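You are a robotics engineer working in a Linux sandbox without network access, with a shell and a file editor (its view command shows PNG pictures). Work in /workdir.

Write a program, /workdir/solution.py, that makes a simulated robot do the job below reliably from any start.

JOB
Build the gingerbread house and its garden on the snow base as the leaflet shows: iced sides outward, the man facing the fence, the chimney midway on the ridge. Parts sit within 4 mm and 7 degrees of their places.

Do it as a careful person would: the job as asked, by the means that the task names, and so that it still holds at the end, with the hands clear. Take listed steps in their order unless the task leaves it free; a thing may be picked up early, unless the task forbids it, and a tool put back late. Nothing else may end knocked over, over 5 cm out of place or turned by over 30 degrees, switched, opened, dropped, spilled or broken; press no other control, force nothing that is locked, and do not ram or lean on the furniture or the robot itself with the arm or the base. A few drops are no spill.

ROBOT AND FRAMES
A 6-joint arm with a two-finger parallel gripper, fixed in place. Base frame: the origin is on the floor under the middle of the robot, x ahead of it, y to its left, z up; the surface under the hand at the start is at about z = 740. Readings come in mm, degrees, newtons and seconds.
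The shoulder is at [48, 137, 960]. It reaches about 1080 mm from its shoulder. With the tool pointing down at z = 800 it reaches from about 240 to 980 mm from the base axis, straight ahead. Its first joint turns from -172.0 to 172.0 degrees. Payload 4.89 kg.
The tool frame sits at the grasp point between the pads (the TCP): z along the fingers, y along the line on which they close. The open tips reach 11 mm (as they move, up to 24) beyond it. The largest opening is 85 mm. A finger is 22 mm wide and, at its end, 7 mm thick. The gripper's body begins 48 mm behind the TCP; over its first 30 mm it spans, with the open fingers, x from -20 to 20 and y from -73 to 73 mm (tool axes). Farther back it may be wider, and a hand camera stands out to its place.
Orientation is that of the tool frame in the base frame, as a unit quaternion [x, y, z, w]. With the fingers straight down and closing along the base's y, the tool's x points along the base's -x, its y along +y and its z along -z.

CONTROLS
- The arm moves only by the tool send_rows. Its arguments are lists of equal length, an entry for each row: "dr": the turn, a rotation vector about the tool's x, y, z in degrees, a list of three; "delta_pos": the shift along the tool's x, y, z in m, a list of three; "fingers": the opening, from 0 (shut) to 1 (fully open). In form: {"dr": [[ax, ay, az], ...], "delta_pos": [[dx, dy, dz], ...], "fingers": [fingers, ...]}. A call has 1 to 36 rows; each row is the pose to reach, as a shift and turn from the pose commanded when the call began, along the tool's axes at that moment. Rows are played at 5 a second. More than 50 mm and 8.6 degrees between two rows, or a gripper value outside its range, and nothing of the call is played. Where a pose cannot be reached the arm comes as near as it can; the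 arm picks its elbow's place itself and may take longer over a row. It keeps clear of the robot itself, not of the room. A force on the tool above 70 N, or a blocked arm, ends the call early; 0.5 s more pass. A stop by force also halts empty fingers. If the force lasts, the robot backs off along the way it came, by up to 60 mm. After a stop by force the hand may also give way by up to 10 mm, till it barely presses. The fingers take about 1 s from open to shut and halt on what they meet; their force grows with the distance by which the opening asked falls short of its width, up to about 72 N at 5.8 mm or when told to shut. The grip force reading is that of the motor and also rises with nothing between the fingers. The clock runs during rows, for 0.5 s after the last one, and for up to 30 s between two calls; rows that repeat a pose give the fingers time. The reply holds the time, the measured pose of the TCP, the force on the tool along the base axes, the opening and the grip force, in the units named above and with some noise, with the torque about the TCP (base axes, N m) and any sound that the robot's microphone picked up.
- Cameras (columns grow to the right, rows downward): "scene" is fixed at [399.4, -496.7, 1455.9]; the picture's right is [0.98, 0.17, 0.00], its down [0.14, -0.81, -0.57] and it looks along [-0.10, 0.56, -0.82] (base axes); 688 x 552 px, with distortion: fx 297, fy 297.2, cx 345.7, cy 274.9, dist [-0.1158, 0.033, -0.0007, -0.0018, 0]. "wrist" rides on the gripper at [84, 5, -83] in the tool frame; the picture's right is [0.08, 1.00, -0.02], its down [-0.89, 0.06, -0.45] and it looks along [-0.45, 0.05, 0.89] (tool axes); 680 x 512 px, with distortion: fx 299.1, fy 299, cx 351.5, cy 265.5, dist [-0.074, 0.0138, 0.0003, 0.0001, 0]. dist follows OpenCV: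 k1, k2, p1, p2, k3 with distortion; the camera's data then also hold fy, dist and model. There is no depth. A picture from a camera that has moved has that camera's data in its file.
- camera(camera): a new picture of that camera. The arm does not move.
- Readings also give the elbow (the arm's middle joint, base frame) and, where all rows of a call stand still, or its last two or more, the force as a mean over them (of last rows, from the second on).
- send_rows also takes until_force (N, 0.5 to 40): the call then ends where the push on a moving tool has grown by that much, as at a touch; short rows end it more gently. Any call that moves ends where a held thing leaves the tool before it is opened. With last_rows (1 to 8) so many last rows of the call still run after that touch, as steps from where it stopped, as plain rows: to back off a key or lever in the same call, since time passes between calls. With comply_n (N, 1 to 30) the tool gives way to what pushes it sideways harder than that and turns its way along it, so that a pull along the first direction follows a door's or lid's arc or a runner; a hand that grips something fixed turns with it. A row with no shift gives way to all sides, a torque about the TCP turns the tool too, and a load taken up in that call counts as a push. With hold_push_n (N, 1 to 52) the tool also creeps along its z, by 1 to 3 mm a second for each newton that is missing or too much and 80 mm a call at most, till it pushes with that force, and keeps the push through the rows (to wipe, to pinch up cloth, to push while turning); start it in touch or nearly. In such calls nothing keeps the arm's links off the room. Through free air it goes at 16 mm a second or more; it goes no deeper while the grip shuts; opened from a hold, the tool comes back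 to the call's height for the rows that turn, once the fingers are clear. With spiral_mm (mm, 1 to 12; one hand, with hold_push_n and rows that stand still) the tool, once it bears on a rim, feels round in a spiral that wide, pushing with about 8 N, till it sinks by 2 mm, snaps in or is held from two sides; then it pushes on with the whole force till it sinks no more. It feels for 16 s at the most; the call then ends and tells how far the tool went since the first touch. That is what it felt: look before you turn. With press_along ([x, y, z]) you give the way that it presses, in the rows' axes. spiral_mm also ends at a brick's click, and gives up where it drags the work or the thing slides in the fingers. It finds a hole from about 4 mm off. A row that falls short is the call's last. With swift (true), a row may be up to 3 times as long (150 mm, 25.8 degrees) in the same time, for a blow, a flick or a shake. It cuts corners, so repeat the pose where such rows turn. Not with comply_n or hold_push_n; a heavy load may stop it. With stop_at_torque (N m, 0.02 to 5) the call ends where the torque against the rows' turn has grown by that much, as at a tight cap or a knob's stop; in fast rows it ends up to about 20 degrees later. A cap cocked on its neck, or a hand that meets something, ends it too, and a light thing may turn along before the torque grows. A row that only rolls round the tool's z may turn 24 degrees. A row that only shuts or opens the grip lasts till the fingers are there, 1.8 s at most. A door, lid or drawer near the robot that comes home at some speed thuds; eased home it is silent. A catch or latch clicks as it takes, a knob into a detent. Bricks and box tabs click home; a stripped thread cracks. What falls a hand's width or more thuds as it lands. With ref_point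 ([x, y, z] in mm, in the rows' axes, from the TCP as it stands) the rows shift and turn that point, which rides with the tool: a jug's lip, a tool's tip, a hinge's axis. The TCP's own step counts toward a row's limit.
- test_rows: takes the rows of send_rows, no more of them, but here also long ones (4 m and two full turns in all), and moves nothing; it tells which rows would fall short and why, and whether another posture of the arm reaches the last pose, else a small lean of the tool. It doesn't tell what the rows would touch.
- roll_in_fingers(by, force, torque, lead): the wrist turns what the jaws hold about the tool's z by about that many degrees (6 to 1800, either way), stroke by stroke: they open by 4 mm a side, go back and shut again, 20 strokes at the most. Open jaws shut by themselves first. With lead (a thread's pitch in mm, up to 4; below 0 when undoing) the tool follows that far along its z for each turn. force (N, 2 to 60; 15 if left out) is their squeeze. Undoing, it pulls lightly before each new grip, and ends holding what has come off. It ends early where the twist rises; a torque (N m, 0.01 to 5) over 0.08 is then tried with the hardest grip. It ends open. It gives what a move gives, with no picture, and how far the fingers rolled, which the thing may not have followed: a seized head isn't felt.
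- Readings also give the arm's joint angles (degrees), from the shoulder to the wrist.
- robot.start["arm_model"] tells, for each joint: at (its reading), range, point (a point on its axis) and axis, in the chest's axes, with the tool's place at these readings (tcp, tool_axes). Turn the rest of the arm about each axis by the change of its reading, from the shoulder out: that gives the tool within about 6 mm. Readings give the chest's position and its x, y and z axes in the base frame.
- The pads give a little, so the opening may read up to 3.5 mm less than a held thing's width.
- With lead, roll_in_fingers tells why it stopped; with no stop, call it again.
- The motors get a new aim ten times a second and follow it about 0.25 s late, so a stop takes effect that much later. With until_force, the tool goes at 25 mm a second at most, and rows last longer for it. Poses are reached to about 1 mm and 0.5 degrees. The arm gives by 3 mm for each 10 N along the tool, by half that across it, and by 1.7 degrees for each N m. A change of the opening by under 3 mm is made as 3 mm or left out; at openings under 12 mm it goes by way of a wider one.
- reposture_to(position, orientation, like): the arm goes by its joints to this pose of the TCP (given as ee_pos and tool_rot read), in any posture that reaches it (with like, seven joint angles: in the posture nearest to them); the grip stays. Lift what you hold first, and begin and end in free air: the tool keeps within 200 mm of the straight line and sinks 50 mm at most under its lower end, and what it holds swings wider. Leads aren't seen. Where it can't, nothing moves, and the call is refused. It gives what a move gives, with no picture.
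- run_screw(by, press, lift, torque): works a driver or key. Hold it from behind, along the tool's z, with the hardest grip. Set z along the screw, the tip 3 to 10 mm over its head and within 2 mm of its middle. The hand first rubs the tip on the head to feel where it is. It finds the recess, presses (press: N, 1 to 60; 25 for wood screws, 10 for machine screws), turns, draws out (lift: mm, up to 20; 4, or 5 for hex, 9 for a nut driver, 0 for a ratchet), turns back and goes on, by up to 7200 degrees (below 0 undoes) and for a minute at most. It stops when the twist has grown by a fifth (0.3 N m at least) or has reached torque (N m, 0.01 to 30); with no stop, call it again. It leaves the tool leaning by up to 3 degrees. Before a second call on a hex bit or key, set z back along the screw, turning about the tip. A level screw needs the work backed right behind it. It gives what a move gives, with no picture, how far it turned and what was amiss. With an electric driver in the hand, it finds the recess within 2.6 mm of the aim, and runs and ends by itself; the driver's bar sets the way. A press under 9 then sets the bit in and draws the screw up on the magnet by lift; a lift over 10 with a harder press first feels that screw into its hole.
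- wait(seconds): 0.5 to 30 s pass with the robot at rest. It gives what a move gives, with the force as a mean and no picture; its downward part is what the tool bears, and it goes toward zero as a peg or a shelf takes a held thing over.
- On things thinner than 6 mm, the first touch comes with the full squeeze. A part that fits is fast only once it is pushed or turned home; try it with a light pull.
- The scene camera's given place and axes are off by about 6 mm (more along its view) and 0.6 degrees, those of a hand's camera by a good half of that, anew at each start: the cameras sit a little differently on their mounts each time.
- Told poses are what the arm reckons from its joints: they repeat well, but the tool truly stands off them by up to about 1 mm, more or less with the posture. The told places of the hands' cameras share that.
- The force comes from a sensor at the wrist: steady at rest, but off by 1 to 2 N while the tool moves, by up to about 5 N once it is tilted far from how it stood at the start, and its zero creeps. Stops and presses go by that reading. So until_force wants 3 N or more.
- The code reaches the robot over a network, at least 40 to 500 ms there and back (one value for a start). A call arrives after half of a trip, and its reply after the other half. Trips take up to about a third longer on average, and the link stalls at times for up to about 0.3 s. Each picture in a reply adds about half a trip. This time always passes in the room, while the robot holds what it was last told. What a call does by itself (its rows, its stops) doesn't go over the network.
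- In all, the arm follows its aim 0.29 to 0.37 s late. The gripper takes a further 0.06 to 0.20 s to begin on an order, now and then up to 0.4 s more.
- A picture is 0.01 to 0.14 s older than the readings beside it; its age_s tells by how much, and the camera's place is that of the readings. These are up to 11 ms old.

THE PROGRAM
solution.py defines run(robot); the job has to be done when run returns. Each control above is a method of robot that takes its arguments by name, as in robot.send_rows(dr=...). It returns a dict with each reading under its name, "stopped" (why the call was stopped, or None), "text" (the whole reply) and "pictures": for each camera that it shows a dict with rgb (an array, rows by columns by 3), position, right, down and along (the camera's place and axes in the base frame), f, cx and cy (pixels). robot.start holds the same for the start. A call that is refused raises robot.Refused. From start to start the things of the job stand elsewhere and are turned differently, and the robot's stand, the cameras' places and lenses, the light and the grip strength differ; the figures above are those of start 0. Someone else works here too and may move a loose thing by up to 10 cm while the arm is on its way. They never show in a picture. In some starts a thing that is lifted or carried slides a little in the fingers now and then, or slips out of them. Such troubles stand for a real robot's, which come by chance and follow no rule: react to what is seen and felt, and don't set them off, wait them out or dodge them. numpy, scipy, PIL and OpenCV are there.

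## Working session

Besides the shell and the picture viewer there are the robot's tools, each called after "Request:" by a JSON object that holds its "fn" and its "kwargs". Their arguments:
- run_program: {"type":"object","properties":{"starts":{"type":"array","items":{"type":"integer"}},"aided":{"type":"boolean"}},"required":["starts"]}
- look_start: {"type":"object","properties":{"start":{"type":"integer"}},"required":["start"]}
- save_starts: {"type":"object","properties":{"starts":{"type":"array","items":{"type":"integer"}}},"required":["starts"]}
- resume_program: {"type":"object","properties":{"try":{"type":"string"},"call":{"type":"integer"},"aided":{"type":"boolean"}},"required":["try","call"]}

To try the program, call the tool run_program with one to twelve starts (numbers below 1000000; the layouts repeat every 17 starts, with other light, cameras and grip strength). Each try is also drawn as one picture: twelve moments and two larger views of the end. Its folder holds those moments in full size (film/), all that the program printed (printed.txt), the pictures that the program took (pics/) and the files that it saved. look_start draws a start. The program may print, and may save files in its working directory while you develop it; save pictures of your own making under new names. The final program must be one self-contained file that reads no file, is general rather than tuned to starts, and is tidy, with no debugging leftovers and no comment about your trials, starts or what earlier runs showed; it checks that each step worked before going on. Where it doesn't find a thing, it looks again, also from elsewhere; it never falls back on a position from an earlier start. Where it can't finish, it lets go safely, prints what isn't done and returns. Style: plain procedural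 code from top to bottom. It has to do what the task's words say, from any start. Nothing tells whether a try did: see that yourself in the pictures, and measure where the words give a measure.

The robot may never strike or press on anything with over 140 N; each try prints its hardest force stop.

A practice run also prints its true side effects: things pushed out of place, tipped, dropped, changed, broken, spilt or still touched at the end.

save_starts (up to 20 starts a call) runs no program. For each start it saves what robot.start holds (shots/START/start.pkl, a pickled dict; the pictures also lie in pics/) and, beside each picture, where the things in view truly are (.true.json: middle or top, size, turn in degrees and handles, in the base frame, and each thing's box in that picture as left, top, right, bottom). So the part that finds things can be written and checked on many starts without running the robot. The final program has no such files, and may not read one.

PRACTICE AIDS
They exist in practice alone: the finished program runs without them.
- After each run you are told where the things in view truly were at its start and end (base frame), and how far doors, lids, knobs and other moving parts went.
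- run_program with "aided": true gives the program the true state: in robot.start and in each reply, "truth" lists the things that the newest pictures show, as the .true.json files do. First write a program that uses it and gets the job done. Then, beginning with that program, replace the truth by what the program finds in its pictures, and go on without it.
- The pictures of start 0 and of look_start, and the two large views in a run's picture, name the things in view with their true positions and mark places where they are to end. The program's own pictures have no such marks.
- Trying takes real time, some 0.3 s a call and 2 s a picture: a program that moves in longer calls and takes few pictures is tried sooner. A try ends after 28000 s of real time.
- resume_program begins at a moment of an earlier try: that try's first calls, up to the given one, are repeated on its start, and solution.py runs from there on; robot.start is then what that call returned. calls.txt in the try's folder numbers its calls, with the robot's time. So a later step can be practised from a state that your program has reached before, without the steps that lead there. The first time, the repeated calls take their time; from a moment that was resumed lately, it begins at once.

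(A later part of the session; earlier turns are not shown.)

```bash
cd /workdir && cmp tmp/final1.py solution.py && wc solution.py && ls runs | tail -15 && ls runs/045_start287 runs/045_start287/film
```

```text
  2429  14706 115357 solution.py
042_start283
042_start284
042_start285
043_start268
044_start268
045_start286
045_start287
045_start288
045_start289
045_start290
045_start291
045_start292
045_start293
045_start294
045_start295
runs/045_start287:
calls.txt
film
film.png
pics
printed.txt
solution.py

runs/045_start287/film:
00_0s.png
01_48s.png
02_175s.png
03_283s.png
04_442s.png
05_680s.png
06_1041s.png
07_1280s.png
08_1577s.png
09_1957s.png
10_2681s.png
11_3024s.png
```

View /workdir/runs/045_start286/film.png

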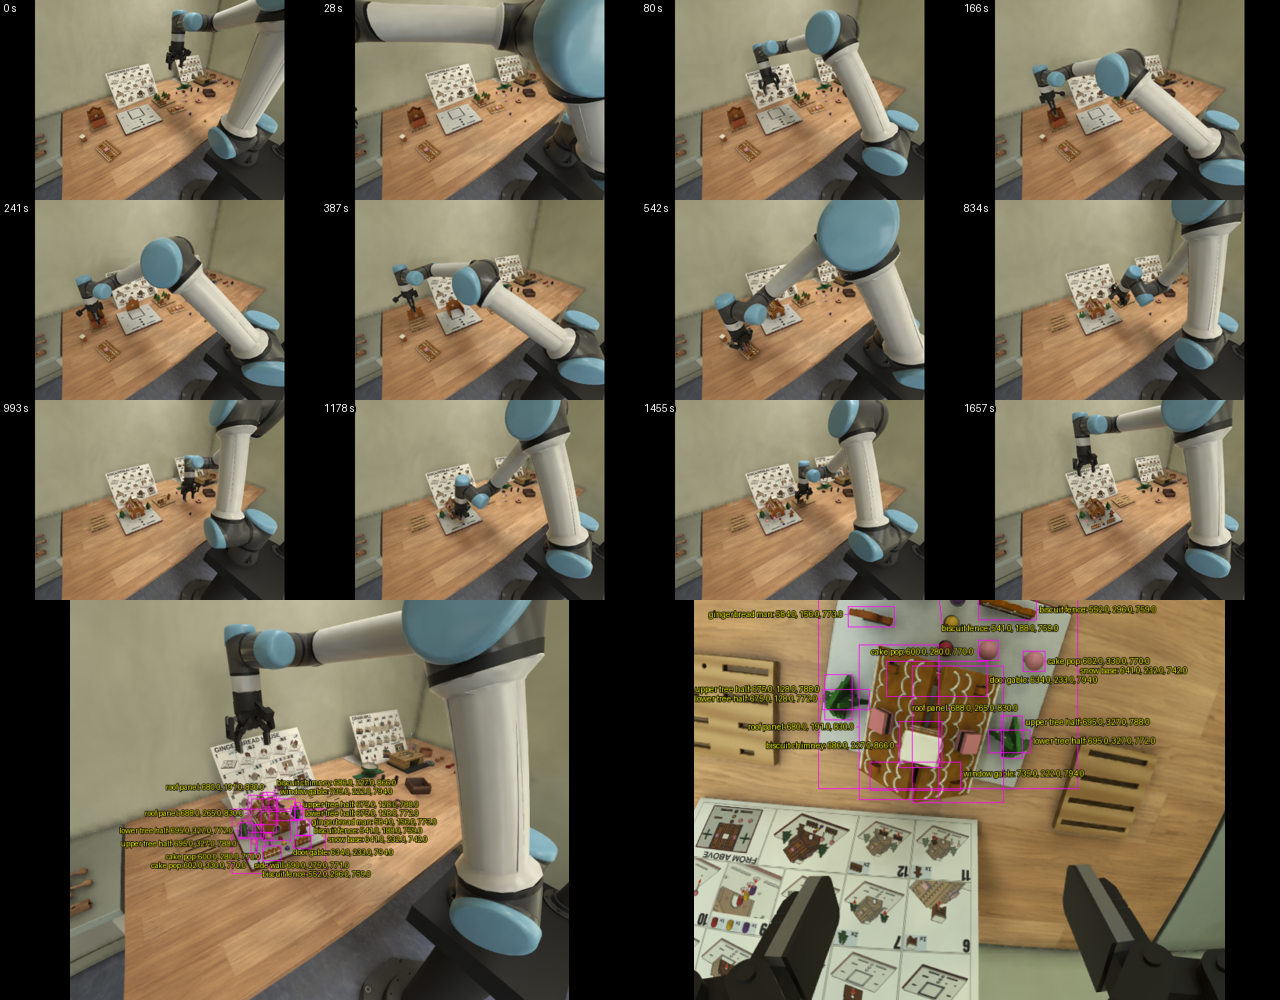

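```bash
cd /workdir && for s in 286 287 288 289 290 291 292 293 294 295; do echo "== $s"; cat runs/045_start$s/printed.txt; tail -2 runs/045_start$s/calls.txt | cut -c1-250; ls runs/045_start$s/pics | tail -4; done; python3 -c "
from PIL import Image
print(Image.open('runs/045_start286/film.png').size, Image.open('runs/045_start287/film/11_3024s.png').size)"
```

```text
== 286
The house and its garden are built.
852 1656.6 s send_rows
853 1656.8 s camera
910_wrist.json
910_wrist.png
912_wrist.json
912_wrist.png
== 287
Trying again, as the fingers did not get hold of the man.
Trying again, as the fingers did not get hold of the man.
The house and its garden are built.
1464 3022.7 s send_rows
1465 3023.2 s camera
980_wrist.json
980_wrist.png
992_wrist.json
992_wrist.png
== 288
The house and its garden are built.
902 1550.5 s send_rows
903 1550.6 s camera
957_wrist.json
957_wrist.png
959_wrist.json
959_wrist.png
== 289
The house and its garden are built.
828 1514.2 s send_rows
829 1514.3 s camera
883_wrist.json
883_wrist.png
886_wrist.json
886_wrist.png
== 290
The house and its garden are built.
1249 2065.4 s send_rows
1250 2065.6 s camera
973_wrist.json
973_wrist.png
981_wrist.json
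981_wrist.png
== 291
The house and its garden are built.
835 1575.3 s send_rows
836 1575.5 s camera
893_wrist.json
893_wrist.png
895_wrist.json
895_wrist.png
== 292
The house and its garden are built.
1039 1965.3 s send_rows
1040 1965.5 s camera
979_wrist.json
979_wrist.png
981_wrist.json
981_wrist.png
== 293
The house and its garden are built.
875 2081.1 s send_rows
876 2081.7 s camera
934_wrist.json
934_wrist.png
936_wrist.json
936_wrist.png
== 294
The house and its garden are built.
850 1943.3 s send_rows
851 1943.7 s camera
910_wrist.json
910_wrist.png
912_wrist.json
912_wrist.png
== 295
The house and its garden are built.
970 2077.6 s send_rows
971 2077.9 s camera
986_wrist.json
986_wrist.png
991_wrist.json
991_wrist.png
(1280, 1000) (640, 400)
```

```bash
cd /workdir && cat > dev/endviews.py <<'EOF'
import sys,glob,os,re
from PIL import Image
for d in sys.argv[1:]:
    fs=sorted(glob.glob(f'runs/{d}/pics/*_wrist.png'),key=lambda f:int(os.path.basename(f).split('_')[0]))
    ims=[Image.open(f).convert('RGB') for f in fs[-5:]]
    film=Image.open(f'runs/{d}/film.png').convert('RGB').crop((640,600,1280,1000)).resize((819,512)).crop((70,0,750,512))
    ims.append(film)
    out=Image.new('RGB',(680*3,512*2))
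    for i,m in enumerate(ims): out.paste(m,((i%3)*680,(i//3)*512))
    out.save(f'tmp/end_{d}.png')
    print(d,[os.path.basename(f) for f in fs[-5:]])
EOF
python3 dev/endviews.py 045_start{286,287,288,289,290,291,292,293,294,295}; grep -n "def final_look" -A45 solution.py
```

```text
045_start286 ['904_wrist.png', '906_wrist.png', '908_wrist.png', '910_wrist.png', '912_wrist.png']
045_start287 ['1528_wrist.png', '1530_wrist.png', '1532_wrist.png', '1534_wrist.png', '1536_wrist.png']
045_start288 ['951_wrist.png', '953_wrist.png', '955_wrist.png', '957_wrist.png', '959_wrist.png']
045_start289 ['877_wrist.png', '879_wrist.png', '881_wrist.png', '883_wrist.png', '886_wrist.png']
045_start290 ['1306_wrist.png', '1308_wrist.png', '1310_wrist.png', '1312_wrist.png', '1314_wrist.png']
045_start291 ['887_wrist.png', '889_wrist.png', '891_wrist.png', '893_wrist.png', '895_wrist.png']
045_start292 ['1094_wrist.png', '1096_wrist.png', '1098_wrist.png', '1100_wrist.png', '1102_wrist.png']
045_start293 ['927_wrist.png', '930_wrist.png', '932_wrist.png', '934_wrist.png', '936_wrist.png']
045_start294 ['904_wrist.png', '906_wrist.png', '908_wrist.png', '910_wrist.png', '912_wrist.png']
045_start295 ['1025_wrist.png', '1028_wrist.png', '1030_wrist.png', '1032_wrist.png', '1034_wrist.png']
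2383:def final_look():
2384-    """Check once more the parts that stand free; the others are held by these or by the roof."""
2385-    steps = [step for step, part in W.built.items() if part.kind in ("chimney", "upper tree", "man", "fence")
2386-             or is_round(part.kind)]
2387-    inspect(steps, look_at(apply(W.base.pose, (0, 0, 40)), 300, 4))
2388-    return True
2389-
2390-
2391-def build():
2392-    """Take the leaflet's steps in their order, and mend what the look at the end finds amiss."""
2393-    for _ in range(3):
2394-        for step in range(len(W.steps)):
2395-            if step not in W.built and not persist(do_step, step):
2396-                return
2397-        if persist(final_look) and len(W.built) == len(W.steps):
2398-            return
2399-
2400-
2401-def withdraw():
2402-    """Let go of what is still held, on whatever lies below it, and lift the hand clear."""
2403-    try:
2404-        free_the_hand()
2405-    except Trouble:
2406-        if W.held:
2407-            glide(shift(z=W.table - W.aim[2, 3]) @ W.aim, 4, until_force=4)
2408-            let_go()
2409-    pictures_from([(*arm_coords(W.aim)[:2], W.table + 330, 0, 0, 0)])
2410-
2411-
2412-def run(robot):
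2413-    """Survey the table, build the house and its garden, and tell what is not done."""
2414-    W.robot, W.opening, W.held, W.astray, W.mirages, W.built = robot, OPEN, None, [], [], {}
2415-    W.table, W.scale, W.mount_error, W.white = 740.0, 1.0, np.eye(4), np.array([215.0, 208.0, 195.0])
2416-    W.things, W.track, W.clutter, W.steps = [], [], np.zeros(GRID.shape[:2]), leaflet_steps()
2417-    W.dice = np.random.default_rng(0)
2418-    take_reading(robot.start)
2419-    track_aim(W.tool)
2420-    W.mount = inv(W.tool) @ take_picture().told
2421-    if persist(survey):
2422-        persist(clear_the_way)
2423-        build()
2424-    try:
2425-        withdraw()
2426-    except (Trouble, robot.Refused) as trouble:
2427-        print(f"The hand is not clear, as {trouble}.")
2428-    undone = [kind for step, (kind, _) in enumerate(W.steps) if step not in W.built]
```

View /workdir/tmp/end_045_start286.png

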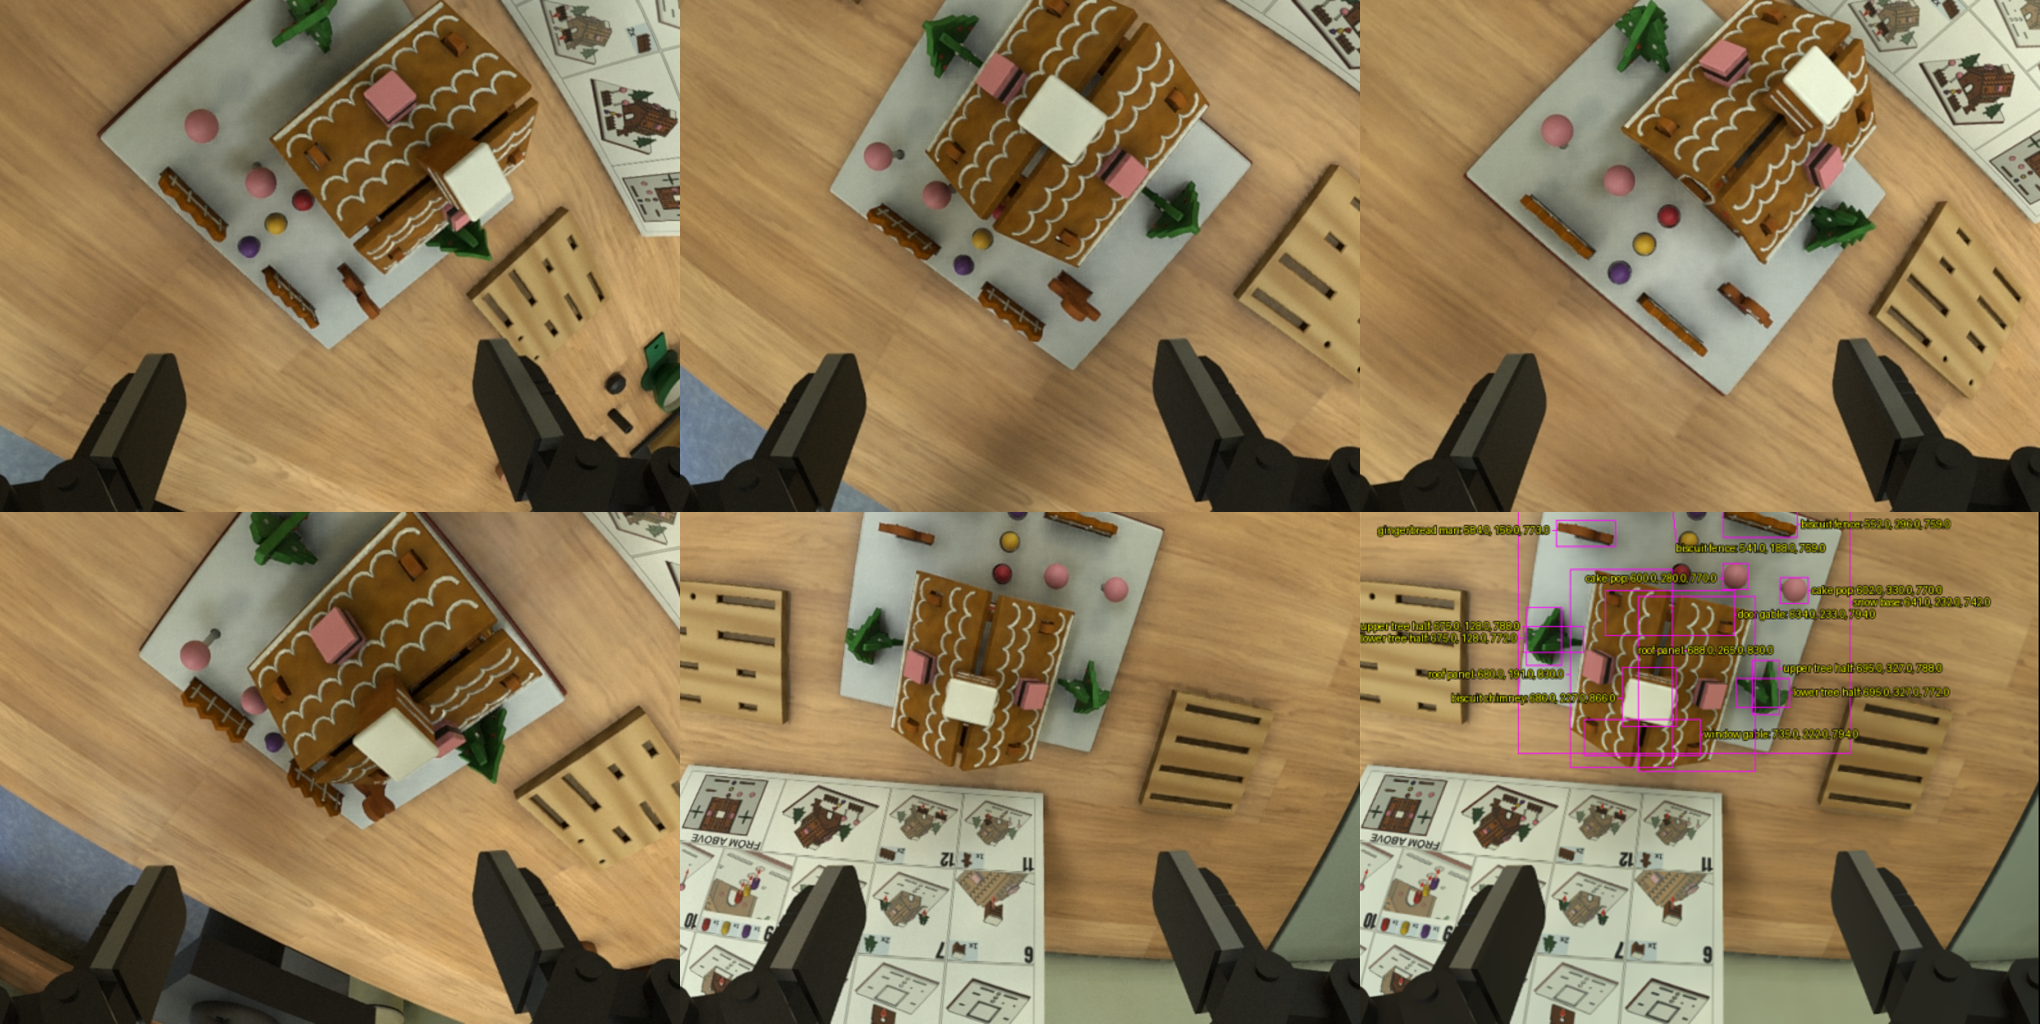

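View /workdir/tmp/end_045_start287.png

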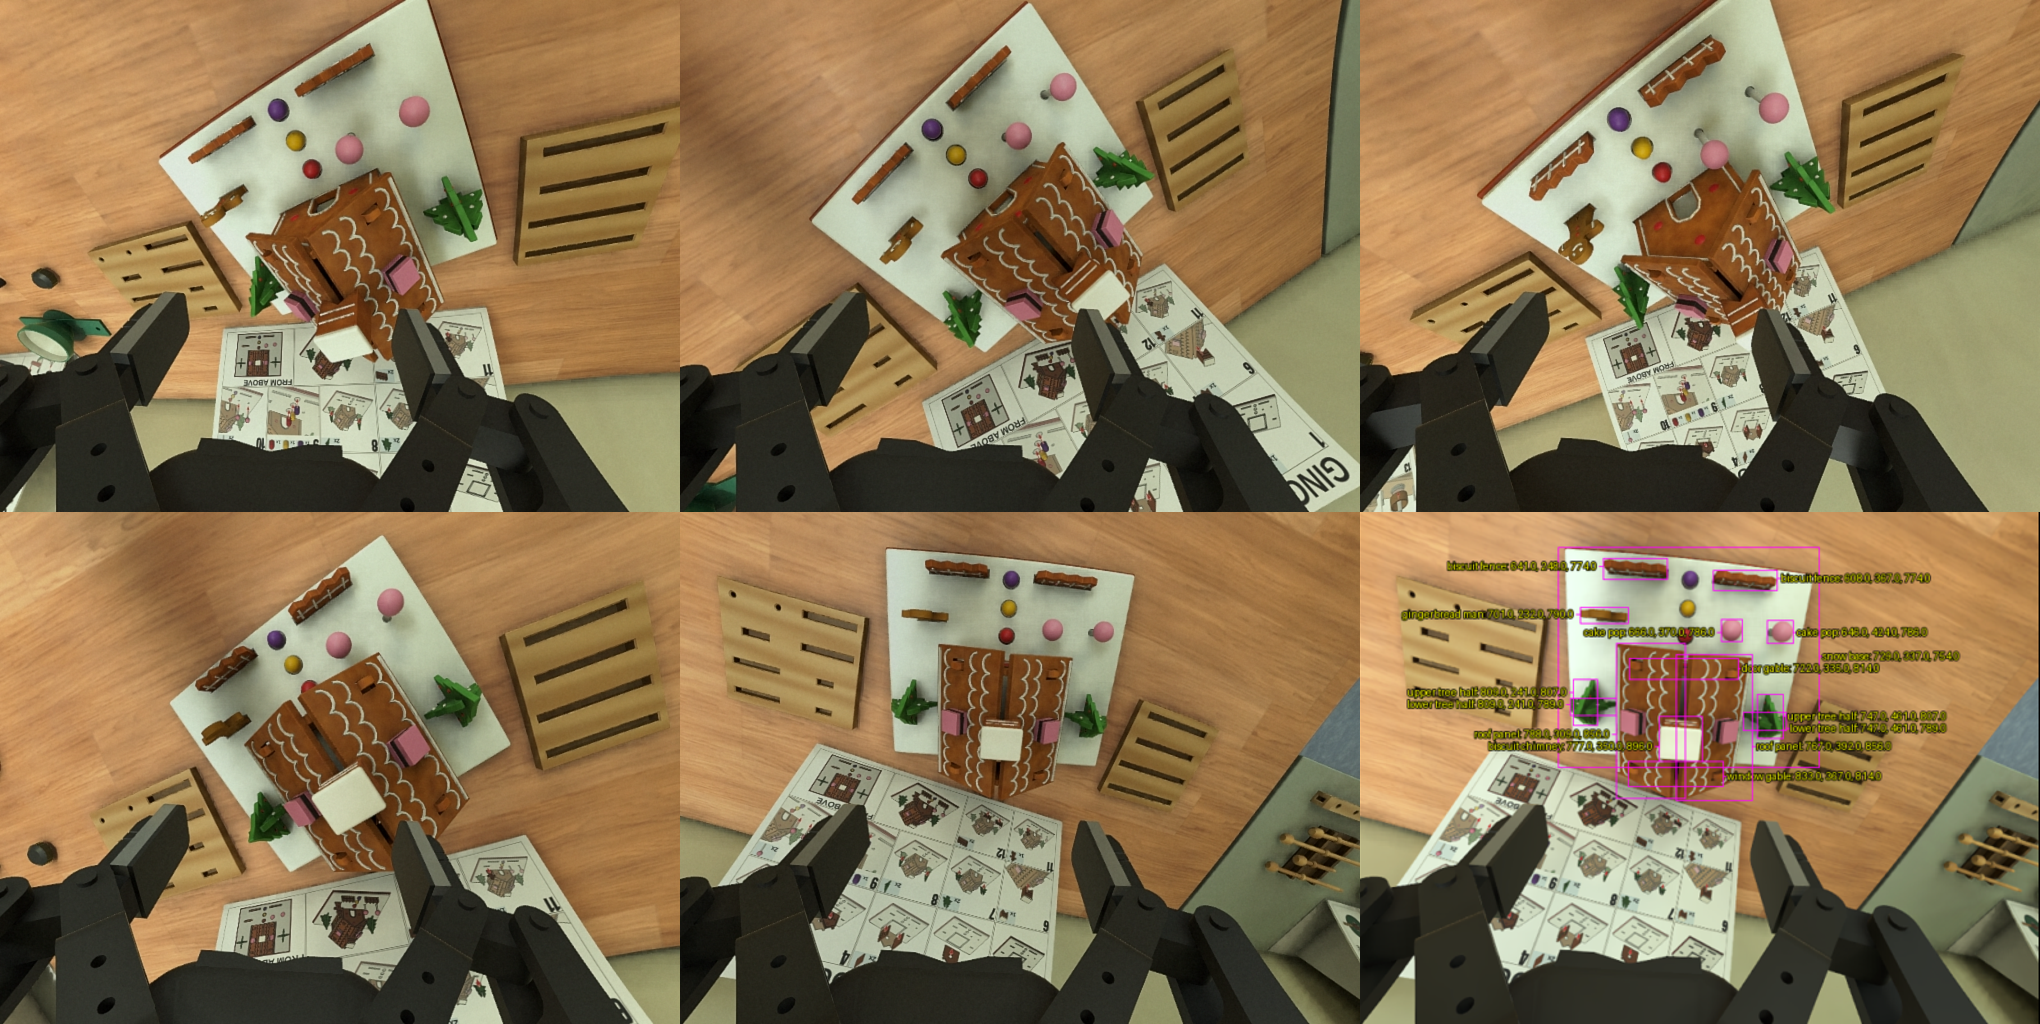

